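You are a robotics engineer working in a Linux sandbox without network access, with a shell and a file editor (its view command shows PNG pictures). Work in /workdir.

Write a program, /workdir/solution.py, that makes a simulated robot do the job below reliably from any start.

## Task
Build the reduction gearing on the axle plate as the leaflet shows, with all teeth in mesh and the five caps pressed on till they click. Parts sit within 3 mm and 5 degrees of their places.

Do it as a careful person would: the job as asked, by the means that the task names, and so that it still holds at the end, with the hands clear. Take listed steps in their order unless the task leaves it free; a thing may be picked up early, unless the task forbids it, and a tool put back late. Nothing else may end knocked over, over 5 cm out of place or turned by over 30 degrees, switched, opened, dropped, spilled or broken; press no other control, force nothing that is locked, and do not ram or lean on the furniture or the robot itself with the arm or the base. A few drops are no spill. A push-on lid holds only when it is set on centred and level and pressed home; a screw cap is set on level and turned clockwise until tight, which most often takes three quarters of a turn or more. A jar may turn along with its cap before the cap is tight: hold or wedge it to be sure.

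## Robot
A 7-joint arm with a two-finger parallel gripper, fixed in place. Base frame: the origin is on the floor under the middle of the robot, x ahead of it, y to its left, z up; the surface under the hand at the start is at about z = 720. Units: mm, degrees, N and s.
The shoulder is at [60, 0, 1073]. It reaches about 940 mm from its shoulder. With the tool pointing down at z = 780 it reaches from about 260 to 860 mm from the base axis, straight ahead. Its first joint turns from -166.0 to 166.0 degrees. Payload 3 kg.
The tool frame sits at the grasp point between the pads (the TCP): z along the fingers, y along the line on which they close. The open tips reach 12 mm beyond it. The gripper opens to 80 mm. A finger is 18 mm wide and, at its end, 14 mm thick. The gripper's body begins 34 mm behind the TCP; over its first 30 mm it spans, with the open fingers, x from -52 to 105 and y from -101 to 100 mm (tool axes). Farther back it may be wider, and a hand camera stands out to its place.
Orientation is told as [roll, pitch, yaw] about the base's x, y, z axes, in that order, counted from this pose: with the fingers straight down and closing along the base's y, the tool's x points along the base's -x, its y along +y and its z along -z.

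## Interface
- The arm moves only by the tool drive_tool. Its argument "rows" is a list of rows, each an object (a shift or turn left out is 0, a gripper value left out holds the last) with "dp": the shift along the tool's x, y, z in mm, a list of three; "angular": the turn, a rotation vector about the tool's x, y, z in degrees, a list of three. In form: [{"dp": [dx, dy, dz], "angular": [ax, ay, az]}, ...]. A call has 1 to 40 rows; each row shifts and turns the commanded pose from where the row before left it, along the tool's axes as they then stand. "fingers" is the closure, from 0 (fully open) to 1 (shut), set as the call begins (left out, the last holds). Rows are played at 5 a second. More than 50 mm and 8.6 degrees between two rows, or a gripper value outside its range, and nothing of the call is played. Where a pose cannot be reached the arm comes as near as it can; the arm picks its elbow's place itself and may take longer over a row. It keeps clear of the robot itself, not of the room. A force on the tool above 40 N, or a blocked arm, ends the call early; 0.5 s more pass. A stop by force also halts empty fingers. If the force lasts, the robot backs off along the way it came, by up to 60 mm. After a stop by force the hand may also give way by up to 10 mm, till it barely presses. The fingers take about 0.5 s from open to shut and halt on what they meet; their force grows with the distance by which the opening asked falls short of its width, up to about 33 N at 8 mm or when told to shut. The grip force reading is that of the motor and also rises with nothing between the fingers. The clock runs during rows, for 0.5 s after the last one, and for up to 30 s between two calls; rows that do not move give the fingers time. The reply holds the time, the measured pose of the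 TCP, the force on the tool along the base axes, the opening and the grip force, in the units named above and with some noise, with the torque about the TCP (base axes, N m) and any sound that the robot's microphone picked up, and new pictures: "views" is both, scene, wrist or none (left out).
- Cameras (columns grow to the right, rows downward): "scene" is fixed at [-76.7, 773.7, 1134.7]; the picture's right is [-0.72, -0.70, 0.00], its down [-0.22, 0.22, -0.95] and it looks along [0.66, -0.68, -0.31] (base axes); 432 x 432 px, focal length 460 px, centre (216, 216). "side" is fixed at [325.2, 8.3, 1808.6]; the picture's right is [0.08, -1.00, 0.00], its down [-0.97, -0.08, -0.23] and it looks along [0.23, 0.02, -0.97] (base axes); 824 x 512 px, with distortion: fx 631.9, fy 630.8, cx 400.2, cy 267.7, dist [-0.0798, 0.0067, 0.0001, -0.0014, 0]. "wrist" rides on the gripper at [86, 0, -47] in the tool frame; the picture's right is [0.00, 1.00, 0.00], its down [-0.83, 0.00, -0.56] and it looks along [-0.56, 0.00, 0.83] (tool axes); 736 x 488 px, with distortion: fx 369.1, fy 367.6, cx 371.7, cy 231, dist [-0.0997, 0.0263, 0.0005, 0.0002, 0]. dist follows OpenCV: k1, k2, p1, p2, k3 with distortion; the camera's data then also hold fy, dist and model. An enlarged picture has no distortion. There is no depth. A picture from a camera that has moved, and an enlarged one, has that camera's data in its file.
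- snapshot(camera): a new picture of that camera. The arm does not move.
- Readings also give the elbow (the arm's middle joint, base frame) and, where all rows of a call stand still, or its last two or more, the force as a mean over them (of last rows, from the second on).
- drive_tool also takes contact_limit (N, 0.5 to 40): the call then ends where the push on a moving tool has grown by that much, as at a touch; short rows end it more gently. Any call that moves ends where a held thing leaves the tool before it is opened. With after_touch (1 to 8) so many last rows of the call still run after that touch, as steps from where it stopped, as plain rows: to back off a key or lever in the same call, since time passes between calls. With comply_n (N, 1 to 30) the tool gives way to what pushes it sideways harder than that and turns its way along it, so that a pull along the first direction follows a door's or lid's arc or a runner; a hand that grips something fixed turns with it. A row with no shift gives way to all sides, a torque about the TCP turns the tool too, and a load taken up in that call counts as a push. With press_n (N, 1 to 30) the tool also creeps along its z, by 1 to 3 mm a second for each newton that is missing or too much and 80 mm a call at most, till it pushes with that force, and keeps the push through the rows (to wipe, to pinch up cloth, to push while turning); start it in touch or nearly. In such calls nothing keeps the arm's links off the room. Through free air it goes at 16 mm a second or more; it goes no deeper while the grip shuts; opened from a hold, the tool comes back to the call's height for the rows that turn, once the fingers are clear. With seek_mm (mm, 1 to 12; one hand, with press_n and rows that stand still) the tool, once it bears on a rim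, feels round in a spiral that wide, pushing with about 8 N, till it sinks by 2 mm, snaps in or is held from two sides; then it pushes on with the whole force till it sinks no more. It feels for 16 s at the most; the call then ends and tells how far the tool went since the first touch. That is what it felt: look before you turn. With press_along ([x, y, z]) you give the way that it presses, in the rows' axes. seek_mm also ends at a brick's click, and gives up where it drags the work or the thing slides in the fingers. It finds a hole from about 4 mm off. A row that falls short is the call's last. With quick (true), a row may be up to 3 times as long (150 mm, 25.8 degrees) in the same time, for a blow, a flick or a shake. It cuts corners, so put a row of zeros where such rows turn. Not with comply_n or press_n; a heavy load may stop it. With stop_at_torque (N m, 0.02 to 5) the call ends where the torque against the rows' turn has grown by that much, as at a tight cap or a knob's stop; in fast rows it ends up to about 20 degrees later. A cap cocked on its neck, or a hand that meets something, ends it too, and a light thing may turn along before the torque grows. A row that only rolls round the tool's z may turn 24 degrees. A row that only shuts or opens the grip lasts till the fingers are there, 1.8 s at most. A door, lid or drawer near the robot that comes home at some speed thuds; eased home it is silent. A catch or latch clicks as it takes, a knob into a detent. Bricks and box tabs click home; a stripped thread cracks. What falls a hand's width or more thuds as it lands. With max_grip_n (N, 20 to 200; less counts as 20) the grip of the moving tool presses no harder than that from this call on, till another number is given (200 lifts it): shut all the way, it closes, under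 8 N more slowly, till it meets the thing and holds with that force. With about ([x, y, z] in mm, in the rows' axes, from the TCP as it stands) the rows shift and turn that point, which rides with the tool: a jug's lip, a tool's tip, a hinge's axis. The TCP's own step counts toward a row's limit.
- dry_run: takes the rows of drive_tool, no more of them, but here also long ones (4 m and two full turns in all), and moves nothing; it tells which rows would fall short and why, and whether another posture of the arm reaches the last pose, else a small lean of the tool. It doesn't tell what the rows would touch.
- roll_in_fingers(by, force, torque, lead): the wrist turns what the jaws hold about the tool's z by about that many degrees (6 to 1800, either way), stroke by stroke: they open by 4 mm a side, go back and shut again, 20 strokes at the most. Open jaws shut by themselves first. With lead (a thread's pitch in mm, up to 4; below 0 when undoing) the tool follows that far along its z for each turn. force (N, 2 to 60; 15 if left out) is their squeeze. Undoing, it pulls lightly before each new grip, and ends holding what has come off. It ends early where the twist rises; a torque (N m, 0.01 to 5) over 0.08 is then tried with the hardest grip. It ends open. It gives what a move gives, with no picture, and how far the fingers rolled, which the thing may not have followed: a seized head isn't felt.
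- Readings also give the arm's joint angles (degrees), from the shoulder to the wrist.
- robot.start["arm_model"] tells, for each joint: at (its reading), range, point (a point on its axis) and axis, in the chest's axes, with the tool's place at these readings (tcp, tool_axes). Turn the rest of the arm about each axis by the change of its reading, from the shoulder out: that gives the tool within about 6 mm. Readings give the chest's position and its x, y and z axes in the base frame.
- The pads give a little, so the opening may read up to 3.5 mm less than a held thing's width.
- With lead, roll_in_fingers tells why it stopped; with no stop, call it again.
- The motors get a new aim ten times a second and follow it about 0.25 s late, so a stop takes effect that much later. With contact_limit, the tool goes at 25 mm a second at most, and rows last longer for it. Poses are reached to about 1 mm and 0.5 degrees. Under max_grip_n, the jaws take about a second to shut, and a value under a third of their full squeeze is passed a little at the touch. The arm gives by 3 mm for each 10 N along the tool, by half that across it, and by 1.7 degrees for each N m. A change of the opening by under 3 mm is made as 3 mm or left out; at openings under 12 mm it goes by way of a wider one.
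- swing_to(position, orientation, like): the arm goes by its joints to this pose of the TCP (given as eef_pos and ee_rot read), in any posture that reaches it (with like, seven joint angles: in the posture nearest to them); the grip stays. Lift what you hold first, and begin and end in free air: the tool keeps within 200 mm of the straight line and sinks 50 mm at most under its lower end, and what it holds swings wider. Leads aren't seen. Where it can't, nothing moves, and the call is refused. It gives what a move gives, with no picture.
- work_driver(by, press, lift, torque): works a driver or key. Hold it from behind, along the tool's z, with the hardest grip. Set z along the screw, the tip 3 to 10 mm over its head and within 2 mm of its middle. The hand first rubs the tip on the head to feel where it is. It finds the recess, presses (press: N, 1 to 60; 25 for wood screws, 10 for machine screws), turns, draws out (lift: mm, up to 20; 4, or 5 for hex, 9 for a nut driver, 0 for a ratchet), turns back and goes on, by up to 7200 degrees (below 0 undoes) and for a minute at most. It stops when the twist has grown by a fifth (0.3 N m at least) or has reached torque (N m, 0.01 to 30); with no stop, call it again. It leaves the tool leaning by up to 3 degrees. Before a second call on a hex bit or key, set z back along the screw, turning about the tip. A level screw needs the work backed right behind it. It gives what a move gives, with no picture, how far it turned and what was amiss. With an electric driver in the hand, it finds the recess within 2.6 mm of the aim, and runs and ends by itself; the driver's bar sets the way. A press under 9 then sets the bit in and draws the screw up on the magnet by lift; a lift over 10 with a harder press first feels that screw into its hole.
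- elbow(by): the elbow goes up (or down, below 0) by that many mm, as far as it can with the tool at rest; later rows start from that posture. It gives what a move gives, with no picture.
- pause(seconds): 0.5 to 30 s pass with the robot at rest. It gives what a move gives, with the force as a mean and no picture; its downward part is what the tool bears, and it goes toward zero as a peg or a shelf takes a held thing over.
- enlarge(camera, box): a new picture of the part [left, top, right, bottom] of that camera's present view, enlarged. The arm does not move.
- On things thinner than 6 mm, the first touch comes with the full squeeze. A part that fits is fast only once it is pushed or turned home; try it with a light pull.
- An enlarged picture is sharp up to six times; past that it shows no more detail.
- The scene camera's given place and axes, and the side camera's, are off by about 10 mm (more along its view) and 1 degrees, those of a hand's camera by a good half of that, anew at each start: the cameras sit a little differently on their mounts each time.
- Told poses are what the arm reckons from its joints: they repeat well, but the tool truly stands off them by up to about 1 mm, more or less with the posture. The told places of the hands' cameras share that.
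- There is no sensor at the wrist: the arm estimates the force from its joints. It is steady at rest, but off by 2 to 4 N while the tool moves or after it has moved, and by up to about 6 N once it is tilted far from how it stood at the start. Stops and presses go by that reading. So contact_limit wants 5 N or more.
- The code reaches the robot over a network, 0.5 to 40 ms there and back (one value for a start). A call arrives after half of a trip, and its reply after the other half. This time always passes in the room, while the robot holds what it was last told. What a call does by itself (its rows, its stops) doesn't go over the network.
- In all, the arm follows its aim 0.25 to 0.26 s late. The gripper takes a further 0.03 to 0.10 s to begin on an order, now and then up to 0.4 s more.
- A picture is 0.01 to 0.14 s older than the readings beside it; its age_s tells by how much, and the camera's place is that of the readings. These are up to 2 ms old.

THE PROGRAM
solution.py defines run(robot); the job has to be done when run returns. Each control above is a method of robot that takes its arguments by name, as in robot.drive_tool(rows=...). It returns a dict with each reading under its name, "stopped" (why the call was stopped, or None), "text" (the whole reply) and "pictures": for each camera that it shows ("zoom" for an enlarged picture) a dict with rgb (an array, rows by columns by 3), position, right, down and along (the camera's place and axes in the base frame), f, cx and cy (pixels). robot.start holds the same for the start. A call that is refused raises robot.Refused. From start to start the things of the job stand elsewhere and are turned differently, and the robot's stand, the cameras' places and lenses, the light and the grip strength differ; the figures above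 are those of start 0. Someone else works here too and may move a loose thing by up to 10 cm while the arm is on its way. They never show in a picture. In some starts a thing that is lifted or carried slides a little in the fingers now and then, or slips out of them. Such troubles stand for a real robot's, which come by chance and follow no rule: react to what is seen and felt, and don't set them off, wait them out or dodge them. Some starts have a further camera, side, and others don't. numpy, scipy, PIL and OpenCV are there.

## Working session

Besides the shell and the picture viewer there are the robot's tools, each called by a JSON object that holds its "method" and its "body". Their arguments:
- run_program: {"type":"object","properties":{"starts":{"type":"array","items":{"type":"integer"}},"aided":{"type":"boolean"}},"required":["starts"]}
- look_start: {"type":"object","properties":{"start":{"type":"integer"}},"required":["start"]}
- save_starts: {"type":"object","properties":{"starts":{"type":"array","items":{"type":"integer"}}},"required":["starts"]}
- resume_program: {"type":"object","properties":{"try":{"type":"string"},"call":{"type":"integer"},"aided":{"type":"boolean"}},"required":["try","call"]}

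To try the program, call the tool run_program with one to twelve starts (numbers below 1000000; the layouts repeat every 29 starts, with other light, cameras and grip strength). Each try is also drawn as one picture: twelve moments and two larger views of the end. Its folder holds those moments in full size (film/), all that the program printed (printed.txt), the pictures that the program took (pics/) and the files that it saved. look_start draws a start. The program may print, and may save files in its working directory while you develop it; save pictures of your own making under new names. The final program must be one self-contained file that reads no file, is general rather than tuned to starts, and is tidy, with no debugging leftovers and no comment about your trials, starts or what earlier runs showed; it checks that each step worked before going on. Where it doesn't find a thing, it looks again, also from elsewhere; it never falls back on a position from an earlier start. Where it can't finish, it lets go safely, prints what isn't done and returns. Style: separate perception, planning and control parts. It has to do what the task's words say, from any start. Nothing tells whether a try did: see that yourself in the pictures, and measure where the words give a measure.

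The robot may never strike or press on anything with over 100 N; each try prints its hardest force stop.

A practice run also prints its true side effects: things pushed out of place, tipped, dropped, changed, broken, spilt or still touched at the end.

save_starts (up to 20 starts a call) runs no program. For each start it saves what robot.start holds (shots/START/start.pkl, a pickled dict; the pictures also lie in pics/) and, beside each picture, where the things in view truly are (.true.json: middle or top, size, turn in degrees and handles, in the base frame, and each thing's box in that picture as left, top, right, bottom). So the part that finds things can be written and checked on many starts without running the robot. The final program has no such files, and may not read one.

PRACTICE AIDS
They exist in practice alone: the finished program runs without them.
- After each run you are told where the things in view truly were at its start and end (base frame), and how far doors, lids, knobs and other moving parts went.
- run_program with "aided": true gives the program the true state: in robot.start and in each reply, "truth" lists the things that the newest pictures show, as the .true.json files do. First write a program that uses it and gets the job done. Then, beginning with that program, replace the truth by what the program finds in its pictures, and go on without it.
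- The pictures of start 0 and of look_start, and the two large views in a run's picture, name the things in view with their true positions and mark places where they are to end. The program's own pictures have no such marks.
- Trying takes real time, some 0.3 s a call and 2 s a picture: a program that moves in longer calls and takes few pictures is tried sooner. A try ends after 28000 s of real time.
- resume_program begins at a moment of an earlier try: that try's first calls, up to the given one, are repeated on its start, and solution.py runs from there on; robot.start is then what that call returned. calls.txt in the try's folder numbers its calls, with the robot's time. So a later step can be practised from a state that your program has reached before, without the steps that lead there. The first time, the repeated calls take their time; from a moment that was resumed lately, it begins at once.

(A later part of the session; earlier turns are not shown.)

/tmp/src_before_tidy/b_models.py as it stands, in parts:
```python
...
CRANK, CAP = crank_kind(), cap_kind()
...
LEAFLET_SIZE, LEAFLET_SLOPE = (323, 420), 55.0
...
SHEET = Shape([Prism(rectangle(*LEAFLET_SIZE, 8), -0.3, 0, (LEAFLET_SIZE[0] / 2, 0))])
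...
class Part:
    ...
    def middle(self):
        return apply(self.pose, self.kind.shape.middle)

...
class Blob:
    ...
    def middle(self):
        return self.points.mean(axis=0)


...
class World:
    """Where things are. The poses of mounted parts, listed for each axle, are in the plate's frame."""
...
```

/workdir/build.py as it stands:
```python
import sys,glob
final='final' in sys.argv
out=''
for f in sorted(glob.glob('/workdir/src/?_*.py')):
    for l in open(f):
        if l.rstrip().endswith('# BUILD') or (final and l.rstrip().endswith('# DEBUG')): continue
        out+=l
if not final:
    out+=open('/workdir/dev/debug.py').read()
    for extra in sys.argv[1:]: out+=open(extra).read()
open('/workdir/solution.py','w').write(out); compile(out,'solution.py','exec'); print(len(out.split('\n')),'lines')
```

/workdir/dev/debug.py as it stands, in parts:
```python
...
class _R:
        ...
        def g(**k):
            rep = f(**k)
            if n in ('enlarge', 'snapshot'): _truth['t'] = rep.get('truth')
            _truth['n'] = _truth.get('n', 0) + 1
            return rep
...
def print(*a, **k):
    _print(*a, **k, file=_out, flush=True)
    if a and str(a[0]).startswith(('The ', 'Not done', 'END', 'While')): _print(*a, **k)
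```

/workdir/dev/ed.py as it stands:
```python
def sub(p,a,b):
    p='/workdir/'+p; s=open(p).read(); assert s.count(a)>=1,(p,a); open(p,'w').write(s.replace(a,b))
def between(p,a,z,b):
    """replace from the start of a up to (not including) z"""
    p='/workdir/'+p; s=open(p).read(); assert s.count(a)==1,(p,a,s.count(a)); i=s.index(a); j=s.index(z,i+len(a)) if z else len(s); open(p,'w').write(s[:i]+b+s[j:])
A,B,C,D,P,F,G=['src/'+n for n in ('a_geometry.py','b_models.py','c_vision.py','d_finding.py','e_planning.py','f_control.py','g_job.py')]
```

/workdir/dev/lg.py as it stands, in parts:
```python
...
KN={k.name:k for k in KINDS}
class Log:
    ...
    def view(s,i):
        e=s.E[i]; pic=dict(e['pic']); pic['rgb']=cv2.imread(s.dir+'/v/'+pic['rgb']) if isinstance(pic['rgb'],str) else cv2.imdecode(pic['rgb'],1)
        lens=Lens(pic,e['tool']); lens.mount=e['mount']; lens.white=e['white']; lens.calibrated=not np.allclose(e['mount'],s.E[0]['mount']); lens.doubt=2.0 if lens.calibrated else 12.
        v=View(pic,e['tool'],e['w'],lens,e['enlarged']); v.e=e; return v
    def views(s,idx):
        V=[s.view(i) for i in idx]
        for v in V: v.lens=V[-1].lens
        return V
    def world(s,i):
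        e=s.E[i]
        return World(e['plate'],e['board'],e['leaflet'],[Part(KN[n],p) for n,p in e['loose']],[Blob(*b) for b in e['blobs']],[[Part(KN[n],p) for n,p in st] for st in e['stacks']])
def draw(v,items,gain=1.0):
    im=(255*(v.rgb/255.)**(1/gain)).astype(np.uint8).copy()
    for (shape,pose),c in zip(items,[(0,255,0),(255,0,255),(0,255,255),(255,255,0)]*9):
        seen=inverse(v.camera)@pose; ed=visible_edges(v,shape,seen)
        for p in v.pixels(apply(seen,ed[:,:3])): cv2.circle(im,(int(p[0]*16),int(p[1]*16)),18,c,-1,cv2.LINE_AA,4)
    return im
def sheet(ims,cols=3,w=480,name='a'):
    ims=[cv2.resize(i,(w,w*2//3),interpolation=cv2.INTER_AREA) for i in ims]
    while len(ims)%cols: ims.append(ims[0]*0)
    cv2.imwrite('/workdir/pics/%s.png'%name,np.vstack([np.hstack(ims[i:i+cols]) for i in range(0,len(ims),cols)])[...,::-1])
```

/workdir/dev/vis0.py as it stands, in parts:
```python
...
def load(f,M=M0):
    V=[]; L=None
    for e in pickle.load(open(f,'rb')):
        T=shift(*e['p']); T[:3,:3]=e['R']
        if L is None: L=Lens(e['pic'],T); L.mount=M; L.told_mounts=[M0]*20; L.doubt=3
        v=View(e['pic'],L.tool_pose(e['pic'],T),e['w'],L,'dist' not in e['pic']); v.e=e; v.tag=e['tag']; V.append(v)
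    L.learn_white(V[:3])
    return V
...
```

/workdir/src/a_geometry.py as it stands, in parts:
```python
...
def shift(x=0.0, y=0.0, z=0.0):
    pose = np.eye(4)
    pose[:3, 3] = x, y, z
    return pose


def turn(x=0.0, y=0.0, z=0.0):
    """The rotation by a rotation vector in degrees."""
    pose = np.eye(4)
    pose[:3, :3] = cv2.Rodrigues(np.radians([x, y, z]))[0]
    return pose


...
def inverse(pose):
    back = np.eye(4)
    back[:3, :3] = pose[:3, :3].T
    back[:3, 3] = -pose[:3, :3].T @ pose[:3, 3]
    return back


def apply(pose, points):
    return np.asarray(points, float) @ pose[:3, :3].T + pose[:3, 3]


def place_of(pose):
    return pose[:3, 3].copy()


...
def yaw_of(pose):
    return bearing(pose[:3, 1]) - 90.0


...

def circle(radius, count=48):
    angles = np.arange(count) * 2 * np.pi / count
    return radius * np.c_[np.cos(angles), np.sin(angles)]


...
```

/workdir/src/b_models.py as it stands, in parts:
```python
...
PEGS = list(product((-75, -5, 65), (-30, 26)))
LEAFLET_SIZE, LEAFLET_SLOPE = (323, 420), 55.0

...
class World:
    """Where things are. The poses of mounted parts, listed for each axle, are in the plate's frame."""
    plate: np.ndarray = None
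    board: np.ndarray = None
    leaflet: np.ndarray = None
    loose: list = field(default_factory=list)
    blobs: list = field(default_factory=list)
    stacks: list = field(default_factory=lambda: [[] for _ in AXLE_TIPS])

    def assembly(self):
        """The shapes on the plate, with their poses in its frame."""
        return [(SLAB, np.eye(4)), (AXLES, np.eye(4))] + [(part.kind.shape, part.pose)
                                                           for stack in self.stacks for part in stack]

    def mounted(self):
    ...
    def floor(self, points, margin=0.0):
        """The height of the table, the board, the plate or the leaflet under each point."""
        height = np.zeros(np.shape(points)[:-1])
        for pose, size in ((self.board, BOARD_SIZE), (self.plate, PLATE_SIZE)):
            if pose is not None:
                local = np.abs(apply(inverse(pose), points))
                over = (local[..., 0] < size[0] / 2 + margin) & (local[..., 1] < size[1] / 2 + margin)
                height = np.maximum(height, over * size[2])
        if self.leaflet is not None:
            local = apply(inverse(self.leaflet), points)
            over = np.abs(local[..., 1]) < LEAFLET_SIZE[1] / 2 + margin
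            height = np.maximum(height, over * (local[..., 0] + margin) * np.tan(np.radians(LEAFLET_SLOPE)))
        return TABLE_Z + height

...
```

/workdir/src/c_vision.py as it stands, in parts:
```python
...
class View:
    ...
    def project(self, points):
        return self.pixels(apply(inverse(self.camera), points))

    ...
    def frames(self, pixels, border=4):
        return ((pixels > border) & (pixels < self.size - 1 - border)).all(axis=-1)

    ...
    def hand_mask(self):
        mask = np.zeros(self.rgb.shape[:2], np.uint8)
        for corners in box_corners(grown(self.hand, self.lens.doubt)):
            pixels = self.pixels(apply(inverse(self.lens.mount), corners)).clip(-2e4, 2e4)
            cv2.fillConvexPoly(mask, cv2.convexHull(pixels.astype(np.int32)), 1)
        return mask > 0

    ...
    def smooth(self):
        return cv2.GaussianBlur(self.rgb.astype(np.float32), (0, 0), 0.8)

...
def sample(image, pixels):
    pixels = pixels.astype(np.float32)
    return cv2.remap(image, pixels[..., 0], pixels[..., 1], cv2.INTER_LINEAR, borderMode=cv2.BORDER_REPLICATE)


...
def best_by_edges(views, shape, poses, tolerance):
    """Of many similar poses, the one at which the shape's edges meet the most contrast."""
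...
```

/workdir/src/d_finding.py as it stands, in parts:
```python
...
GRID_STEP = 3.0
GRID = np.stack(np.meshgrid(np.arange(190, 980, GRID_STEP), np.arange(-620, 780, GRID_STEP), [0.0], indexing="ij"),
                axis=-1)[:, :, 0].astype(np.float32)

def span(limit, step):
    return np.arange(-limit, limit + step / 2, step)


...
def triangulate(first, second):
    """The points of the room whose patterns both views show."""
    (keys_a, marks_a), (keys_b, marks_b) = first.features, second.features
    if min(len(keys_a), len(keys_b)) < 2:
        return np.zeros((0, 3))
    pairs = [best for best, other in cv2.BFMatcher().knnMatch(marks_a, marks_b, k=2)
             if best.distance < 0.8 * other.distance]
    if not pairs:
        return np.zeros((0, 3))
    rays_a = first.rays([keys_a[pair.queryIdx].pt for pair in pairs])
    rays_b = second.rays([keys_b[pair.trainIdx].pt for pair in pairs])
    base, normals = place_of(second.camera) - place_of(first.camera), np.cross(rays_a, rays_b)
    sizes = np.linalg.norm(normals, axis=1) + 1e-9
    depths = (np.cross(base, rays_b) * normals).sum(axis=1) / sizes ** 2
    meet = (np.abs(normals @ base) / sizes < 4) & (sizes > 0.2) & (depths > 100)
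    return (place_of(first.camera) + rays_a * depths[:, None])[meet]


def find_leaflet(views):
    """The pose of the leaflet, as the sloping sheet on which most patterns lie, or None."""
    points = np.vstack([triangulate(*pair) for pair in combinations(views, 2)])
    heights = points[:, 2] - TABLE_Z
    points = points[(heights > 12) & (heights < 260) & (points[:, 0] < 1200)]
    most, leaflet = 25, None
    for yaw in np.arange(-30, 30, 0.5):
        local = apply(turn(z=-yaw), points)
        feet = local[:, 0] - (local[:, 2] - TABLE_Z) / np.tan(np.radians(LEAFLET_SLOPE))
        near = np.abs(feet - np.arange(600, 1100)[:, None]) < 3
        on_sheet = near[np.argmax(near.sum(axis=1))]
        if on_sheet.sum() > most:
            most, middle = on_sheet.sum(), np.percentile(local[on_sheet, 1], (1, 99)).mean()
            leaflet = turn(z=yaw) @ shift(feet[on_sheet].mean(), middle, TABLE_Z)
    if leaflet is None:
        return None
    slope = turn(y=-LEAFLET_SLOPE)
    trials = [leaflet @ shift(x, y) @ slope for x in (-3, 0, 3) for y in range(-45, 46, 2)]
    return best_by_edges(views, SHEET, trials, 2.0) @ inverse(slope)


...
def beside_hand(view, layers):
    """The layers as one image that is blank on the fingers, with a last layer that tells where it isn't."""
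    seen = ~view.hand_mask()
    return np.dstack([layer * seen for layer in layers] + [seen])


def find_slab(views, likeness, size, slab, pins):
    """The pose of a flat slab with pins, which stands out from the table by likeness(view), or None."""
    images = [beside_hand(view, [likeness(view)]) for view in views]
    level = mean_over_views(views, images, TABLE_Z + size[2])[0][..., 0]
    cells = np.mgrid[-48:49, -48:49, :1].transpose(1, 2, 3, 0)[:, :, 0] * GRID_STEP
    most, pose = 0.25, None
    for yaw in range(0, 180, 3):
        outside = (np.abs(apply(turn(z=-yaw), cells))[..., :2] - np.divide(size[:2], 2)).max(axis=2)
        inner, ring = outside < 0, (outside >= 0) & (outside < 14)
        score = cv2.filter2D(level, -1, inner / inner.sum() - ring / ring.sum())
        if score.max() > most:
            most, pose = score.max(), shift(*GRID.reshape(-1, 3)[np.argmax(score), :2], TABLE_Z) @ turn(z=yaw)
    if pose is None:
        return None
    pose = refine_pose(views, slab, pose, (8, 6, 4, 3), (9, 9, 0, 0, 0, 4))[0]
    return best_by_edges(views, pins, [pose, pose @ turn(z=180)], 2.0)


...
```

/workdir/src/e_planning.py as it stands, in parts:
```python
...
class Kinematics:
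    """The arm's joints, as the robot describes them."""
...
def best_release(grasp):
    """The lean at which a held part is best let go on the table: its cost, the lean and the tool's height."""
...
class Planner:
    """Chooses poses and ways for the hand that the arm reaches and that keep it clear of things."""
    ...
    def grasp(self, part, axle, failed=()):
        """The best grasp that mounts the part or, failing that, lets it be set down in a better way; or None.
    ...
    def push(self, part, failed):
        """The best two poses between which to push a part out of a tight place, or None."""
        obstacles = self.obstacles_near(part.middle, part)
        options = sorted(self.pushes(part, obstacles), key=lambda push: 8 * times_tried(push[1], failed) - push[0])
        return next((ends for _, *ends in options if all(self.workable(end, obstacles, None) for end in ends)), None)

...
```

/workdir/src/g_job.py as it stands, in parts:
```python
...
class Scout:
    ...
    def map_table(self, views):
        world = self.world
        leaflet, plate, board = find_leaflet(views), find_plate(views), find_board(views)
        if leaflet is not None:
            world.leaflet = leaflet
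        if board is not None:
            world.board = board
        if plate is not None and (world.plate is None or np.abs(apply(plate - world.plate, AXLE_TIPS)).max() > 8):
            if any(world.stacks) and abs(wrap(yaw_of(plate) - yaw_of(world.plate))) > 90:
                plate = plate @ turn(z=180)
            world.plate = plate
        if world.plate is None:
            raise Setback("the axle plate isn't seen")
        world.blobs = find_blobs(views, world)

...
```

```bash
cd /workdir; grep -B5 -A8 "didn't close" runs/028_start125/out.txt | cut -c1-170; echo; grep -B3 -A12 "can't get" runs/028_start127/out.txt | cut -c1-170; grep "green" runs/028_start127/out.txt | head -2| cut -c1-170; echo; grep -B9 -A4 "passed its limit" runs/028_start177/out.txt | cut -c1-200; grep "crank" runs/028_start122/out.txt | tail -3
```

```text
  seated [0.07 0.16 0.04] -0.2 0.86
STEP blue gear 4
  grasp True False 6.8 45.3 [ 0.   0.  19.6] 0 5.9
#92   pregrasp [-0.04 -0.05 -0.  ] -0.0 1.9
  grip 0.0 [-0.34  0.05 -0.1 ]
The blue gear for axle 5: the fingers didn't close on it; looking again.
STEP blue gear 4
#105 #106 #107 plate [638.4  65.6 720. ] -88.81 0.65
#108 #109 inspect blue 1967 [803. 180. 734.] 2 ('blue gear', array([812. , 180.7, 727.8]), 720.3, 0) 1.88
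#110 #111 #112 plate [638.4  65.4 720.1] -88.83 0.68
  grasp True False 6.8 45.3 [ 0.   0.  19.6] 0 5.9
#113   pregrasp [0.05 0.01 0.  ] 0.0 1.9
  grip 26.1 [-0.09  0.3  -0.7 ]
  realign [ 0.5 -0.5 -1. ] [-0.1 -0.2  0.1]

   at [-0.2 -0.1  0.1]
#88 #89 inspect black 267 [639.  30. 727.] 2 ('axle cap', array([638.8,  30.1, 726. ]), 720.2, 0) 1.89
STEP green gear 3
The green gear for axle 4: the hand can't get at it; looking again.
STEP green gear 3
#102 #103 #104 plate [458.2 204.7 719.8] 7.48 0.65
#105 #106 #107 plate [458.2 204.8 720. ] 7.49 0.66
  grasp True False 9.8 34.3 [ 0.   0.  19.6] 0 5.9
#108   pregrasp [-0.02 -0.39  0.  ] 0.0 1.88
  grip 26.2 [ 0.28 -0.14 -0.69]
  realign [ 0.8  0.9 -1. ] [-0.3 -0.2  0.2]
#109   held [ 0.43 -0.12 -0.51] [-0.1 -0.2 -0.1] 0.93 26.2
#110   plate [0.1  0.2  0.01] 720.0 7.45 0.82
  realign [-0.8 -0.1 -0.2] [0.3 0.1 0.3]
  down [ 0.5 -0.4  0.8] -0.2 4.0 [-1.4  1.   3.6] 26.2
#111   plate [ 0.15 -0.21 -0.08] 720.0 7.37 0.68
#31 #32 inspect green 1387 [787. -66. 749.] 2 ('green gear', array([813.7, -61.8, 726.7]), 719.2, 0) 1.84
STEP green gear 3

#122   pregrasp [ 0.37  0.31 -0.  ] 0.4 1.49
  grip 11.2 [-0.27 -1.05  0.56]
  set down [505.  95. 772.] [  0.9 -86.   52.3] 2 0.0
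#123   held [-0.37  1.07 -1.3 ] [ 0.3  0.1 -1.1] 0.84 11.2
   at [0.2 0.  1.3]
#124 #125 inspect black 1540 [483.  97. 747.] 2 ('hand crank', array([484.6,  97.5, 747.9]), 719.9, 0) 1.69
STEP hand crank 0
  grasp True False 2.6 36 [ 0.   0.  33.8] 0 15.3
#126   pregrasp [-0.21 -0.12 -0.  ] 0.0 1.73
  STOP stopped in row 1: the force on the tool passed its limit at 40 N (the readings are from after the stop); the c [472.2, 94.7, 754.0] [0.5, 0.1, 0.6]
  grip 17.5 [0.06 0.02 0.05]
  realign [ 0.6  0.5 -1. ] [-0.1 -0.2 -0.4]
#127   held [ 0.14  0.79 -0.21] [-1.   0.6 -0.8] 0.85 17.5
#128   plate [ 0.26 -0.19  0.01] 719.9 1.13 0.78
  crank -0.0
STEP hand crank 0
  crank check -1.2
```

```bash
cd /workdir && n=$(python -c "
import pickle;print(pickle.load(open('runs/028_start177/log.pkl','rb'))['views'][126]['call'])"); sed -n "$((n)),$((n+6))p" runs/028_start177/calls.txt; cat > /tmp/t.py <<'E'
import sys; sys.path.insert(0,'/workdir/dev')
from lg import *
L=Log('028_start127')
for i in (90,107):
    w=L.world(i); P=Planner(Kinematics(L.start),w,None); g=[p for p in w.loose if p.kind.tint=='green'][0]
    print(i,w.leaflet[:3,3].round(1),yaw_of(w.leaflet),apply(inverse(w.leaflet),g.middle).round(1),g.middle.round(1),P.kinematics.shoulder)
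    t=time.time(); print(P.grasp(g,3) is not None, P.grasp(g,None) is not None, P.push(g,[]) is not None,time.time()-t)
sheet([L.view(i).rgb for i in (31,32,108)],3,420)
E
python /tmp/t.py
```

```text
611 1048.0 s enlarge
612 1048.8 s drive_tool
613 1050.9 s drive_tool
614 1051.9 s drive_tool
615 1053.2 s drive_tool
616 1054.4 s drive_tool
617 1063.0 s drive_tool
90 [802.6 125.8 720. ] -2.0 [  17.7 -187.1    6.7] [813.7 -61.8 726.7] [  60.    -0.2 1072.9]
False False False 20.274784564971924
107 [802.6 199.5 720. ] -1.5 [  17.9 -260.9    6.7] [813.7 -61.8 726.7] [  60.    -0.2 1072.9]
  grasp True False 9.8 34.3 [ 0.   0.  19.6] 0 5.9
  grasp False False 7.0 45.3 [-6.   0.  19.6] 0 5.9
True True True 6.191775560379028
```

View /workdir/pics/a.png

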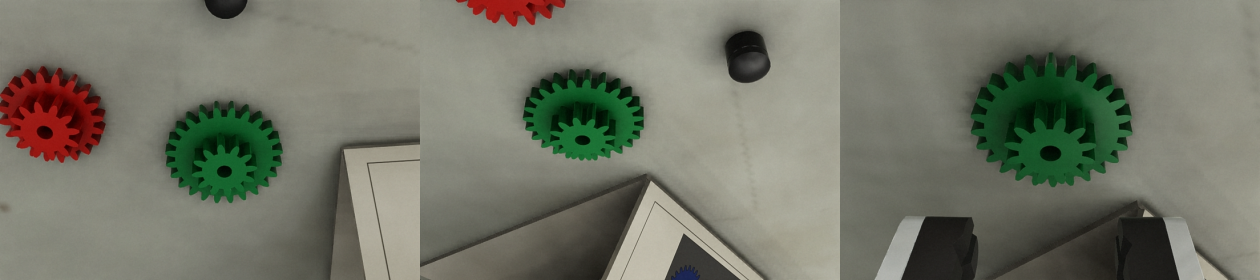

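```bash
cd /workdir && cat > dev/leaf.py <<'E'
import sys,collections; sys.path.insert(0,'/workdir/dev')
from lg import *
R=collections.defaultdict(list)
for run in sorted(glob.glob('/workdir/runs/0[123]*')):
    n=os.path.basename(run)
    if not os.path.exists(run+'/log.pkl') or n<'018': continue
    L=Log(n); last=None
    for i,e in enumerate(L.E):
        if i>20 and e['leaflet'] is not None and (last is None or not np.allclose(last,e['leaflet'])):
            last=e['leaflet']; R[int(n.split('start')[1])%29].append((n,i,last))
for k in sorted(R):
    m=np.median([r[2][:2,3] for r in R[k]],axis=0); my=np.median([yaw_of(r[2]) for r in R[k]])
    d=np.array([r[2][:2,3]-m for r in R[k]])
    print(k,m.round(),my,len(d),[(r[0],r[1],*x.round(),round(yaw_of(r[2])-my,1)) for r,x in zip(R[k],d) if np.abs(x).max()>7])
E
python dev/leaf.py
```

```text
0 [802.  51.] -1.5 9 []
1 [802. 203.] -1.5 9 []
2 [803. 151.] -1.5 13 []
3 [793. 202.] -2.5 28 []
4 [839. 234.] -2.0 30 [('020_start33', 21, 2.0, -26.0, -2.0), ('023_start62', 21, -2.0, -40.0, 0.0), ('025_start120', 21, -1.0, -33.0, 0.0)]
5 [794. 187.] -2.5 17 [('018_start5', 93, -8.0, -1.0, 0.5)]
6 [823. 193.] -1.25 12 []
7 [839. 165.] -2.5 11 [('028_start123', 21, -0.0, -9.0, 3.0)]
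8 [803. 101.] -1.5 5 []
9 [853.  52.] -1.5 7 []
10 [791. 167.] -2.5 14 []
11 [802. 201.] -1.5 19 [('028_start127', 21, 0.0, -75.0, -0.5)]
12 [801. 102.] -1.5 4 []
13 [905.  -1.] 0.75 4 []
14 [800.   0.] -1.0 5 []
```

```bash
cd /workdir && cat > /tmp/t.py <<'E'
import sys; sys.path.insert(0,'/workdir/dev')
from lg import *
for run in ('028_start127','025_start120'):
    L=Log(run); V=L.views(range(12)); lens=L.view(30).lens
    for v in V: v.lens=lens
    lf=L.E[30]['leaflet']
    pts=np.vstack([triangulate(*p) for p in combinations(V,2)]); loc=apply(inverse(lf@turn(y=-55)),pts)
    on=(np.abs(loc[:,2])<3)&(pts[:,2]>732)&(pts[:,2]<980)
    print(run,on.sum(),np.sort(loc[on,1])[[0,1,2,3,5,10,20,-20,-10,-5,-2,-1]].round(),np.percentile(loc[on,0],(1,50,99)).round())
    if run=='028_start127': sheet([draw(v,[(SHEET,lf@turn(y=-55))]) for v in V[4:]],4,320)
E
python /tmp/t.py
```

```text
028_start127 118 [-192. -126. -121. -111. -110.  -31.    2.  121.  166.  171.  186.  188.] [ 17.  91. 144.]
025_start120 117 [-162. -155. -153. -153. -150. -126.  -63.  102.  126.  128.  140.  155.] [ 52.  94. 156.]
```

View /workdir/pics/a.png

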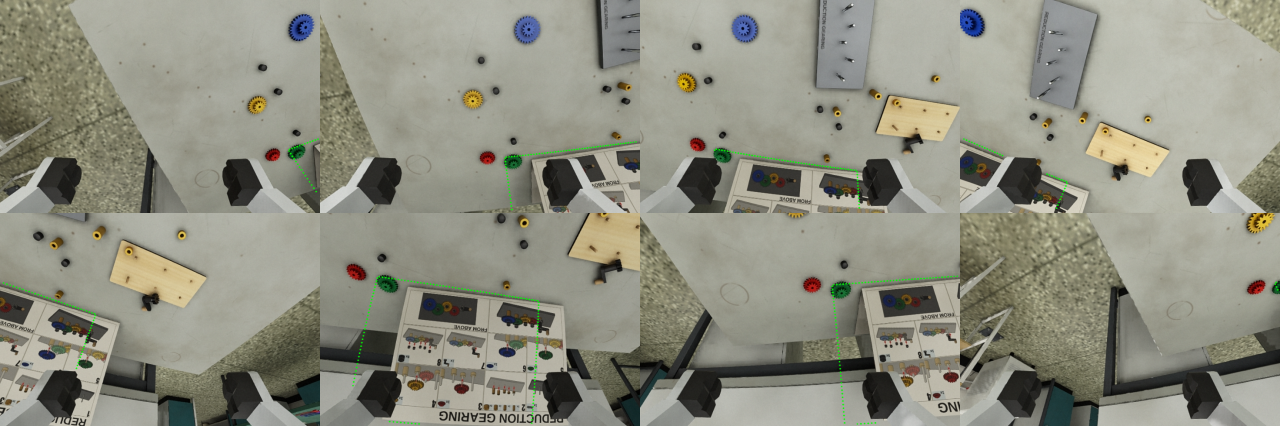

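```bash
cd /workdir && cat > /tmp/t.py <<'E'
import sys; sys.path.insert(0,'/workdir/dev')
from lg import *
out=[]
for run in ('028_start127','025_start120','025_start129'):
    L=Log(run); V=L.views(range(12)); lens=L.view(30).lens
    for v in V: v.lens=lens
    lf=L.E[30]['leaflet']@turn(y=-55)
    cells=np.stack(np.meshgrid(np.arange(200,-20,-2.),np.arange(400,-401,-2.),[0.],indexing='ij'),-1)[:,:,0]
    tot=0;n=0;sq=0;g1=0
    for v in V:
        px=v.project(apply(lf,cells)); im=sample(v.rgb.astype(np.float32),px); ok=v.frames(px)&(sample((~v.hand_mask()).astype(np.float32),px)>.99)
        tot=tot+im*ok[...,None]; n=n+ok
        g=ndimage.gaussian_filter(im.mean(2),1.3,order=(0,1))*ndimage.binary_erosion(ok,iterations=3); g=g/(np.abs(g)+2); g1=g1+g; sq=sq+g*g
    agree=(g1**2-sq)/np.maximum(n*(n-1),1)
    out.append(np.hstack([tot/np.maximum(n,1)[...,None],np.repeat((128+300*agree).clip(0,255)[...,None],3,2)]))
cv2.imwrite('/workdir/pics/a.png',cv2.resize(np.vstack(out)[...,::-1],None,fx=1.5,fy=1.5))
E
python /tmp/t.py
```

```text
[ WARN:0@0.749] global loadsave.cpp:1063 imwrite_ Unsupported depth image for selected encoder is fallbacked to CV_8U.
```

View /workdir/pics/a.png

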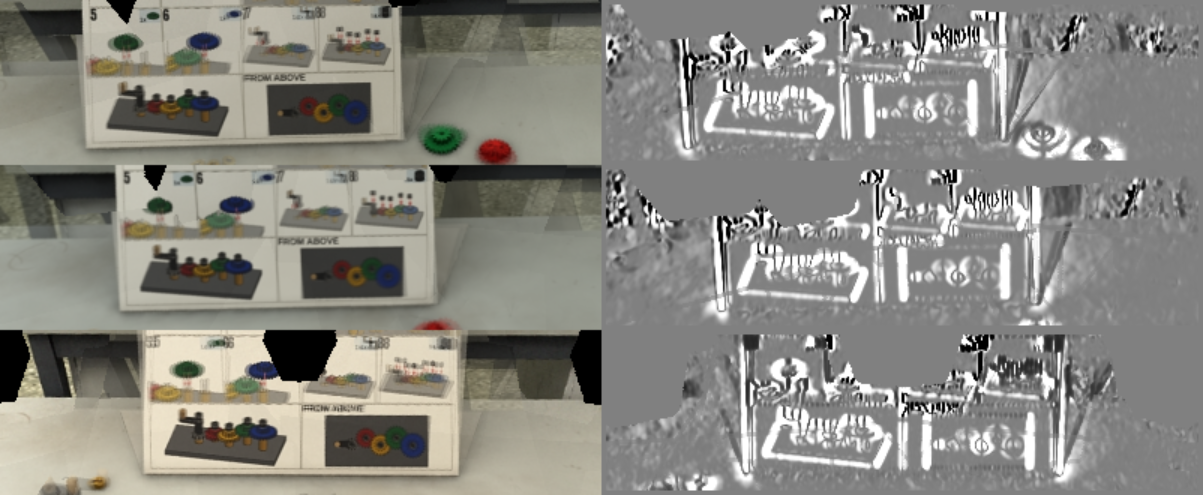

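```bash
cd /workdir && cat > /tmp/t.py <<'E'
import sys; sys.path.insert(0,'/workdir/dev')
from lg import *
from scipy.optimize import minimize
out=[]
for run,dy in (('028_start127',75),('025_start120',33),('025_start129',0),('025_start148',0),('028_start130',0),('028_start125',0)):
    L=Log(run); V=L.views(range(4,12)); lens=L.view(30).lens
    for v in V: v.lens=lens; v.g=v.rgb.astype(np.float32); v.ok=(~v.hand_mask()).astype(np.float32)
    l0=L.E[30]['leaflet']@shift(0,dy)
    cells=np.stack(np.meshgrid(np.arange(200,-20,-2.),np.arange(250,-251,-2.),[0.],indexing='ij'),-1)[:,:,0]
    def f(p,ret=False):
        lf=l0@shift(50+p[0],0,71.4)@turn(z=p[1])@turn(y=-55-p[2])@shift(-87)
        tot=0;n=0;sq=0;g1=0
        for v in V:
            px=v.project(apply(lf,cells)); im=sample(v.g,px); ok=v.frames(px)&(sample(v.ok,px)>.99)
            tot=tot+im*ok[...,None]; n=n+ok
            g=ndimage.gaussian_laplace(im.mean(2),1.3)*ndimage.binary_erosion(ok,iterations=3); g=g/(np.abs(g)+2); g1=g1+g; sq=sq+g*g
        if ret: return lf,tot/np.maximum(n,1)[...,None]
        return -((g1**2-sq)/np.maximum(n*(n-1),1))[:98,22:-22].mean()
    r=minimize(f,[0,0,0],method='Nelder-Mead',options=dict(initial_simplex=[[0,0,0],[3,0,0],[0,1.5,0],[0,0,3]],xatol=.05,maxfev=120))
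    lf,im=f(r.x,True); foot=place_of(lf)-lf[:3,0]*(lf[2,3]-720)/lf[2,0]
    print(run,r.x.round(2),round(r.fun,4),round(f([0,0,0]),4),round(yaw_of(lf),2),foot.round(1)); out.append(im)
cv2.imwrite('/workdir/pics/a.png',cv2.resize(np.vstack([np.hstack(out[:3]),np.hstack(out[3:])])[...,::-1],None,fx=1.5,fy=1.5).astype(np.uint8))
import json
for f in glob.glob('/workdir/shots/[034]/pics/*scene*.true.json'):
    d=json.load(open(f)); d=d if isinstance(d,list) else d.get('things',d)
    print([t for t in d if 'leaflet' in str(t)])
E
python /tmp/t.py
```

```text
028_start127 [-4.51  1.89  4.43] -0.3069 -0.2006 -0.11 [808.5 199.3 720. ]
025_start120 [-2.29  1.67  4.97] -0.2872 -0.2093 -0.33 [845.4 232.2 720. ]
025_start129 [-5.36 -0.43  5.4 ] -0.3407 -0.2129 0.07 [910.2   0.8 720. ]
025_start148 [-2.51  1.26  4.66] -0.3103 -0.2236 -0.74 [799.7 200.4 720. ]
028_start130 [-0.55  1.    4.93] -0.3359 -0.2443 -0.0 [808.6   0.2 720. ]
028_start125 [-1.74  0.98  5.35] -0.3347 -0.2385 -0.02 [860.3  50.9 720. ]
[]
[]
[]
```

View /workdir/pics/a.png

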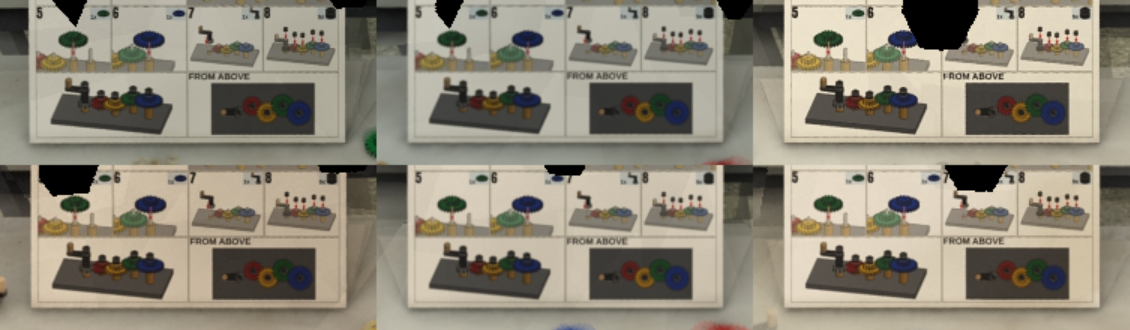

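```bash
cd /workdir && cat > /tmp/e.py <<'E'
import sys; sys.path.insert(0,'/workdir/dev')
from ed import *
sub(B,'(323, 420), 55.0','(307, 420), 60.0')
sub(D,'''    trials = [leaflet @ shift(x, y) @ slope for x in (-3, 0, 3) for y in range(-45, 46, 2)]
    return best_by_edges(views, SHEET, trials, 2.0) @ inverse(slope)
''','''    sheet = leaflet @ slope
    sheet = sheet @ shift(y=middle_of_print(views, sheet))
    return best_by_edges(views, SHEET, [sheet @ shift(y=y) for y in span(30, 1)], 2.0) @ inverse(slope)
''')
sub(D,'''def find_leaflet(views):''','''def middle_of_print(views, sheet):
    """How far aside of this pose the stretch of its plane lies on which the views agree best."""
    across = span(450, 2)
    cells = apply(sheet, np.stack(np.meshgrid(across, np.arange(16, 160, 2), [0]), axis=-1)[:, :, 0, [1, 0, 2]])
    total = squares = count = 0.0
    for view in views:
        pixels = view.project(cells)
        grey, seen = cv2.split(sample(beside_hand(view, [view.smooth[..., 1]]), pixels))
        seen = ndimage.binary_erosion(view.frames(pixels) & (seen > 0.99), iterations=4)
        change = ndimage.gaussian_filter(grey, 1.5, order=(0, 1)) * seen
        change /= np.abs(change) + 2
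        total, squares, count = total + change, squares + change ** 2, count + seen
    agreement = (total ** 2 - squares).sum(axis=0) / ((count * (count - 1)).sum(axis=0) + 20)
    return across[np.argmax(ndimage.uniform_filter1d(agreement, LEAFLET_SIZE[1] // 2 + 3, mode="constant"))]


def find_leaflet(views):''')
E
python /tmp/e.py; cat > dev/leaf2.py <<'E'
import sys,collections; sys.path.insert(0,'/workdir/dev')
from lg import *
import d_finding
from multiprocessing import Pool
cv2.setNumThreads(1)
def job(a):
    n,i=a; L=Log(n); V=L.views(range(i,i+12)); lens=L.view(30).lens; res=[]
    mp=d_finding.middle_of_print
    def spy(v,s):
        y=mp(v,s); res.append(place_of(s@shift(y=y))); return y
    d_finding.middle_of_print=spy
    raw=find_leaflet(V) if i==0 else None
    for v in V: v.lens=lens
    lf=find_leaflet(V); d_finding.middle_of_print=mp
    return n,i,lf,res[-1] if res else None,raw
if __name__=='__main__':
    J=[]
    for run in sorted(glob.glob('/workdir/runs/0[123]*')):
        n=os.path.basename(run)
        if not os.path.exists(run+'/log.pkl') or n<'019': continue
        E=Log(n).E; S=[i for i in range(len(E)-12) if all(e['tag']=='look_round' for e in E[i:i+12]) and (i==0 or E[i-1]['tag']!='look_round')]
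        J+=[(n,i) for i in S[:3]]
    R=collections.defaultdict(list)
    out=Pool(2).map(job,J); pickle.dump(out,open('/tmp/leaf.pkl','wb'))
    for r in out:
        if r[2] is None: print('NONE',r[:2])
        else: R[int(r[0].split('start')[1])%29].append(r)
    for k in sorted(R):
        P=np.array([[*r[2][:2,3],yaw_of(r[2]),r[3][1]] for r in R[k]]); m=np.median(P,0); m[3]=m[1]
        Q=np.array([[*r[4][:2,3],yaw_of(r[4])] if r[4] is not None else [0,0,0] for r in R[k] if r[1]==0])
        print(k,len(P),m[:3].round(1),'maxdev',np.abs(P-m).max(0).round(1),'uncal',np.abs(Q-m[:3]).max(0).round(0))
E
time python dev/leaf2.py
```

```text
0 4 [808.7  49.5  -0.2] maxdev [1.5 1.2 0.8 2.2] uncal [15.  1.  1.]
1 4 [809.2 201.   -0.2] maxdev [0.6 1.1 0.2 2. ] uncal [13.  9.  1.]
2 8 [809.2 149.8   0. ] maxdev [1.2 1.4 0.5 2. ] uncal [26.  4.  1.]
3 10 [800.9 200.1  -1. ] maxdev [0.6 1.4 0.5 1.7] uncal [17. 13.  1.]
4 7 [845.9 231.8   0. ] maxdev [1.1 1.9 0.5 2.9] uncal [19. 80.  1.]
5 5 [802.9 186.   -1.5] maxdev [3.2 4.2 0.5 5.2] uncal [ 26. 103.   2.]
6 3 [829.6 190.9   0. ] maxdev [0.3 1.4 0.5 1.4] uncal [ 9. 42.  2.]
7 3 [847.8 164.9  -2. ] maxdev [1.4 1.3 1.  1.5] uncal [848. 165.   2.]
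8 4 [809.5 100.2   0. ] maxdev [0.6 0.9 0.5 0.4] uncal [6. 2. 0.]
9 5 [859.9  50.    0. ] maxdev [0.6 0.6 0.  0.8] uncal [2. 1. 0.]
10 7 [798.2 165.7  -1.5] maxdev [0.9 1.7 0.5 1.9] uncal [13.  8.  0.]
11 8 [810.3 200.    0. ] maxdev [0.7 1.8 0.5 1.5] uncal [19.  9.  0.]
12 4 [808.8 101.   -0.2] maxdev [0.9 0.9 0.2 1.1] uncal [12.  1.  2.]
13 1 [909.7  -0.2   0. ] maxdev [0. 0. 0. 0.] uncal [21.  0.  0.]
14 5 [809.   -0.7   0. ] maxdev [0.3 0.7 0.5 0.7] uncal [18.  6.  0.]
real	1m4.898s
user	2m4.518s
sys	0m2.044s
```

```bash
cd /workdir && cat > /tmp/e.py <<'E'
import sys; sys.path.insert(0,'/workdir/dev')
from ed import *
sub(D,'(np.abs(normals @ base) / sizes < 4)','(np.abs(normals @ base) / sizes < 2 + first.lens.doubt)')
sub(D,'[:, None]) < 3\n','[:, None]) < 2.5 + views[0].lens.doubt / 4\n')
sub(D,'''    total = squares = count = 0.0
    for view in views:
        pixels = view.project(cells)
''','''    total = squares = count = 0.0
    for view in views:
        pixels, blur = view.project(cells), 1 + view.lens.doubt / 4
''')
sub(D,'(seen > 0.99), iterations=4)','(seen > 0.99), iterations=round(2.5 * blur))')
sub(D,'gaussian_filter(grey, 1.5,','gaussian_filter(grey, blur,')
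E
python /tmp/e.py; python dev/leaf2.py
```

```text
0 4 [808.7  49.5  -0.2] maxdev [1.5 1.2 0.8 2.2] uncal [14.  2.  0.]
1 4 [809.2 201.   -0.2] maxdev [0.6 1.1 0.2 2. ] uncal [14.  8.  1.]
2 8 [809.2 149.8   0. ] maxdev [1.2 1.4 0.5 2. ] uncal [26. 75.  0.]
3 10 [800.9 200.1  -1. ] maxdev [0.6 1.4 0.5 1.7] uncal [12. 88.  1.]
4 7 [845.9 231.8   0. ] maxdev [1.1 1.9 0.5 2.9] uncal [ 20. 112.   1.]
5 5 [802.9 186.   -1.5] maxdev [3.2 4.2 0.5 5.2] uncal [ 25. 106.   1.]
6 3 [829.6 190.9   0. ] maxdev [0.3 1.4 0.5 1.4] uncal [ 12. 100.   2.]
7 3 [847.8 164.9  -2. ] maxdev [1.4 1.3 1.  1.5] uncal [15. 76.  2.]
8 4 [809.5 100.2   0. ] maxdev [0.6 0.9 0.5 0.4] uncal [6. 2. 1.]
9 5 [859.9  50.    0. ] maxdev [0.6 0.6 0.  0.8] uncal [2. 1. 0.]
10 7 [798.2 165.7  -1.5] maxdev [0.9 1.7 0.5 1.9] uncal [13.  7.  1.]
11 8 [810.3 200.    0. ] maxdev [0.7 1.8 0.5 1.5] uncal [18. 83.  1.]
12 4 [808.8 101.   -0.2] maxdev [0.9 0.9 0.2 1.1] uncal [8. 4. 1.]
13 1 [909.7  -0.2   0. ] maxdev [0. 0. 0. 0.] uncal [22.  0.  0.]
14 5 [809.   -0.7   0. ] maxdev [0.3 0.7 0.5 0.7] uncal [18.  6.  0.]
```

```bash
cd /workdir && cat > /tmp/e.py <<'E'
import sys; sys.path.insert(0,'/workdir/dev')
from ed import *
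sub(D,'pixels, blur = view.project(cells), 1 + view.lens.doubt / 4','pixels = view.project(cells)')
sub(D,'(seen > 0.99), iterations=round(2.5 * blur))','(seen > 0.99), iterations=4)')
sub(D,'gaussian_filter(grey, blur,','gaussian_filter(grey, 1.5,')
sub(D,'''    cells = apply(sheet, np.stack(np.meshgrid(across, np.arange(16, 160, 2), [0]), axis=-1)[:, :, 0, [1, 0, 2]])
''','''    cells = apply(sheet, level_grid(np.arange(16, 160, 2), across))
''')
between(D,'GRID = np.stack(','def span(','''GRID = level_grid(np.arange(190, 980, GRID_STEP), np.arange(-620, 780, GRID_STEP))


''')
sub(D,'np.mgrid[-48:49, -48:49, :1].transpose(1, 2, 3, 0)[:, :, 0] * GRID_STEP','level_grid(span(144, GRID_STEP), span(144, GRID_STEP))')
sub(A,'''def circle(radius''','''def level_grid(xs, ys):
    return np.stack(np.meshgrid(xs, ys, [0.0], indexing="ij"), axis=-1)[:, :, 0].astype(np.float32)


def circle(radius''')
sub(B,'''    leaflet: np.ndarray = None
''','''    leaflet: np.ndarray = None
    leaflet_doubt: tuple = (0.0, 0.0)
''')
sub(B,'''            over = np.abs(local[..., 1]) < LEAFLET_SIZE[1] / 2 + margin
            height = np.maximum(height, over * (local[..., 0] + margin) * np.tan(np.radians(LEAFLET_SLOPE)))
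''','''            in_front, beside = np.add(self.leaflet_doubt, margin)
            over = np.abs(local[..., 1]) < LEAFLET_SIZE[1] / 2 + beside
            height = np.maximum(height, over * (local[..., 0] + in_front) * np.tan(np.radians(LEAFLET_SLOPE)))
''')
sub(G,'''            world.leaflet = leaflet
''','''            world.leaflet, world.leaflet_doubt = leaflet, (2, 2) if self.arm.lens.calibrated else (25, 130)
''')
E
python /tmp/e.py; cat > dev/feas.py <<'E'
import sys; sys.path.insert(0,'/workdir/dev')
from lg import *
import e_planning
e_planning.print=lambda *a:None
from multiprocessing import Pool
def job(r):
    n,_,lf=r[:3]; L=Log(n); i=next(i for i,e in enumerate(L.E) if e['tag']=='pick')-1
    w=L.world(i); w.leaflet=lf; w.leaflet_doubt=(2,2); w.blobs=[]; P=Planner(Kinematics(L.start),w,None); out=[]
    for p in w.loose:
        if p.middle[0]<660: continue
        loc=apply(inverse(lf),p.middle)[:2].round()
        g=P.grasp(p,None if p.kind is CRANK else 1)
        if g is None or (not g.direct and p.kind is not CRANK): out.append((p.kind.name,*loc,None if g is None else round(best_release(g)[0])))
    return n,len(w.loose),out
if __name__=='__main__':
    R={int(r[0].split('start')[1])%29:r for r in pickle.load(open('/tmp/leaf.pkl','rb')) if r[1]==0}
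    for o in Pool(2).map(job,[R[k] for k in sorted(R)]): print(o)
E
python dev/feas.py
```

```text
('025_start116', 0, [])
('025_start117', 0, [])
('028_start118', 0, [])
('028_start177', 0, [])
('025_start120', 0, [])
('028_start121', 0, [])
('028_start122', 0, [])
('028_start123', 0, [])
('025_start124', 0, [])
('028_start125', 0, [])
('025_start155', 0, [])
('028_start127', 0, [])
('028_start128', 0, [])
('025_start129', 0, [])
('028_start130', 0, [])
```

```bash
cd /workdir && sed -i "s/e\['board'\],e\['leaflet'\],\[Part/e['board'],e['leaflet'],(2,2),[Part/" dev/lg.py && time python dev/feas.py
```

```text
('025_start116', 15, [('short spacer', -10.0, 348.0, 0)])
('025_start117', 15, [])
('028_start118', 15, [])
('028_start177', 15, [])
('025_start120', 15, [('medium spacer', -54.0, 234.0, 0)])
('028_start121', 15, [('extra long spacer', 8.0, 248.0, 0)])
('028_start122', 15, [])
('028_start123', 15, [('extra long spacer', -127.0, 264.0, 0), ('short spacer', -62.0, 254.0, 0)])
('025_start124', 15, [])
('028_start125', 15, [('axle cap', -34.0, -307.0, 0)])
('025_start155', 15, [])
('028_start127', 15, [])
('028_start128', 15, [])
('025_start129', 15, [('axle cap', -94.0, -288.0, 0), ('short spacer', -17.0, 265.0, None), ('axle cap', -55.0, -23.0, 0)])
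('028_start130', 15, [])
real	0m17.516s
user	0m26.675s
sys	0m0.126s
```

```bash
cd /workdir && cat > dev/feas2.py <<'E'
import sys; sys.path.insert(0,'/workdir/dev')
from lg import *
import e_planning
e_planning.print=lambda *a:None
from multiprocessing import Pool
L=Log('025_start129'); K=Kinematics(L.start)
def job(a):
    (fx,fy),kind,(x,y),yaw=a; kind=KN[kind]
    w=World(shift(500,0,720),None,shift(fx,fy,720),(2,2)); p=Part(kind,shift(fx+x,fy+y,720)@turn(z=yaw)); w.loose=[p]; P=Planner(K,w,None)
    g=P.grasp(p,None)
    return (fx,fy),kind.name,(x,y),round(np.hypot(fx+x-60,fy+y)),'g' if g else 'p' if P.push(p,[]) else 'NONE'
if __name__=='__main__':
    J=[((910,0),'short spacer',(-17,265),0)]; rng=np.random.default_rng(0)
    for f in ((800,200),(850,200),(910,0)):
        for k,r in (('axle cap',8),('short spacer',8),('blue gear',28),('hand crank',38)):
            c=r+24
            for x,y in [(-c,y) for y in (-200,-100,0,100,200)]+[(x,s*(210+c)) for x in (-20,10,40,70) for s in (1,-1)]:
                if np.hypot(f[0]+x-60,f[1]+y)<886: J.append((f,k,(x,y),rng.uniform(0,360)))
    R=Pool(2).map(job,J); print(R[0],len(R)); 
    for r in R:
        if r[-1]!='g': print(r)
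E
time python dev/feas2.py
```

```text
((910, 0), 'short spacer', (-17, 265), 874, 'g') 108
((850, 200), 'axle cap', (70, -242), 861, 'p')
((850, 200), 'short spacer', (70, -242), 861, 'NONE')
((850, 200), 'blue gear', (70, -262), 862, 'NONE')
real	1m53.055s
user	3m35.377s
sys	0m0.125s
```

```bash
cd /workdir && python dev/mem.py 028_start127 | sed -n 8,10p | cut -c1-200; python build.py final && awk 'length>120 {print FNR": "length}' solution.py; python dev/unused.py
```

```text
[810.58717633 200.73373993 720.        ] [458.74368981 205.67533978 719.99999768] [619.64845684 450.52456203 719.99999783] [131, 146, 163, 170, 1950, 177, 72, 2208, 2434, 1123, 219, 507, 2258, 388, 15
[736 486]
calibration 9 [  5.19   2.33  12.13  -0.17   0.35  -0.31   4.34 -10.1   -8.66  -0.01   0.02   0.45] 0.09827305913466686 [ 787.58688835 -133.29666706  719.96866532]
2322 lines
unused def run 2320
```

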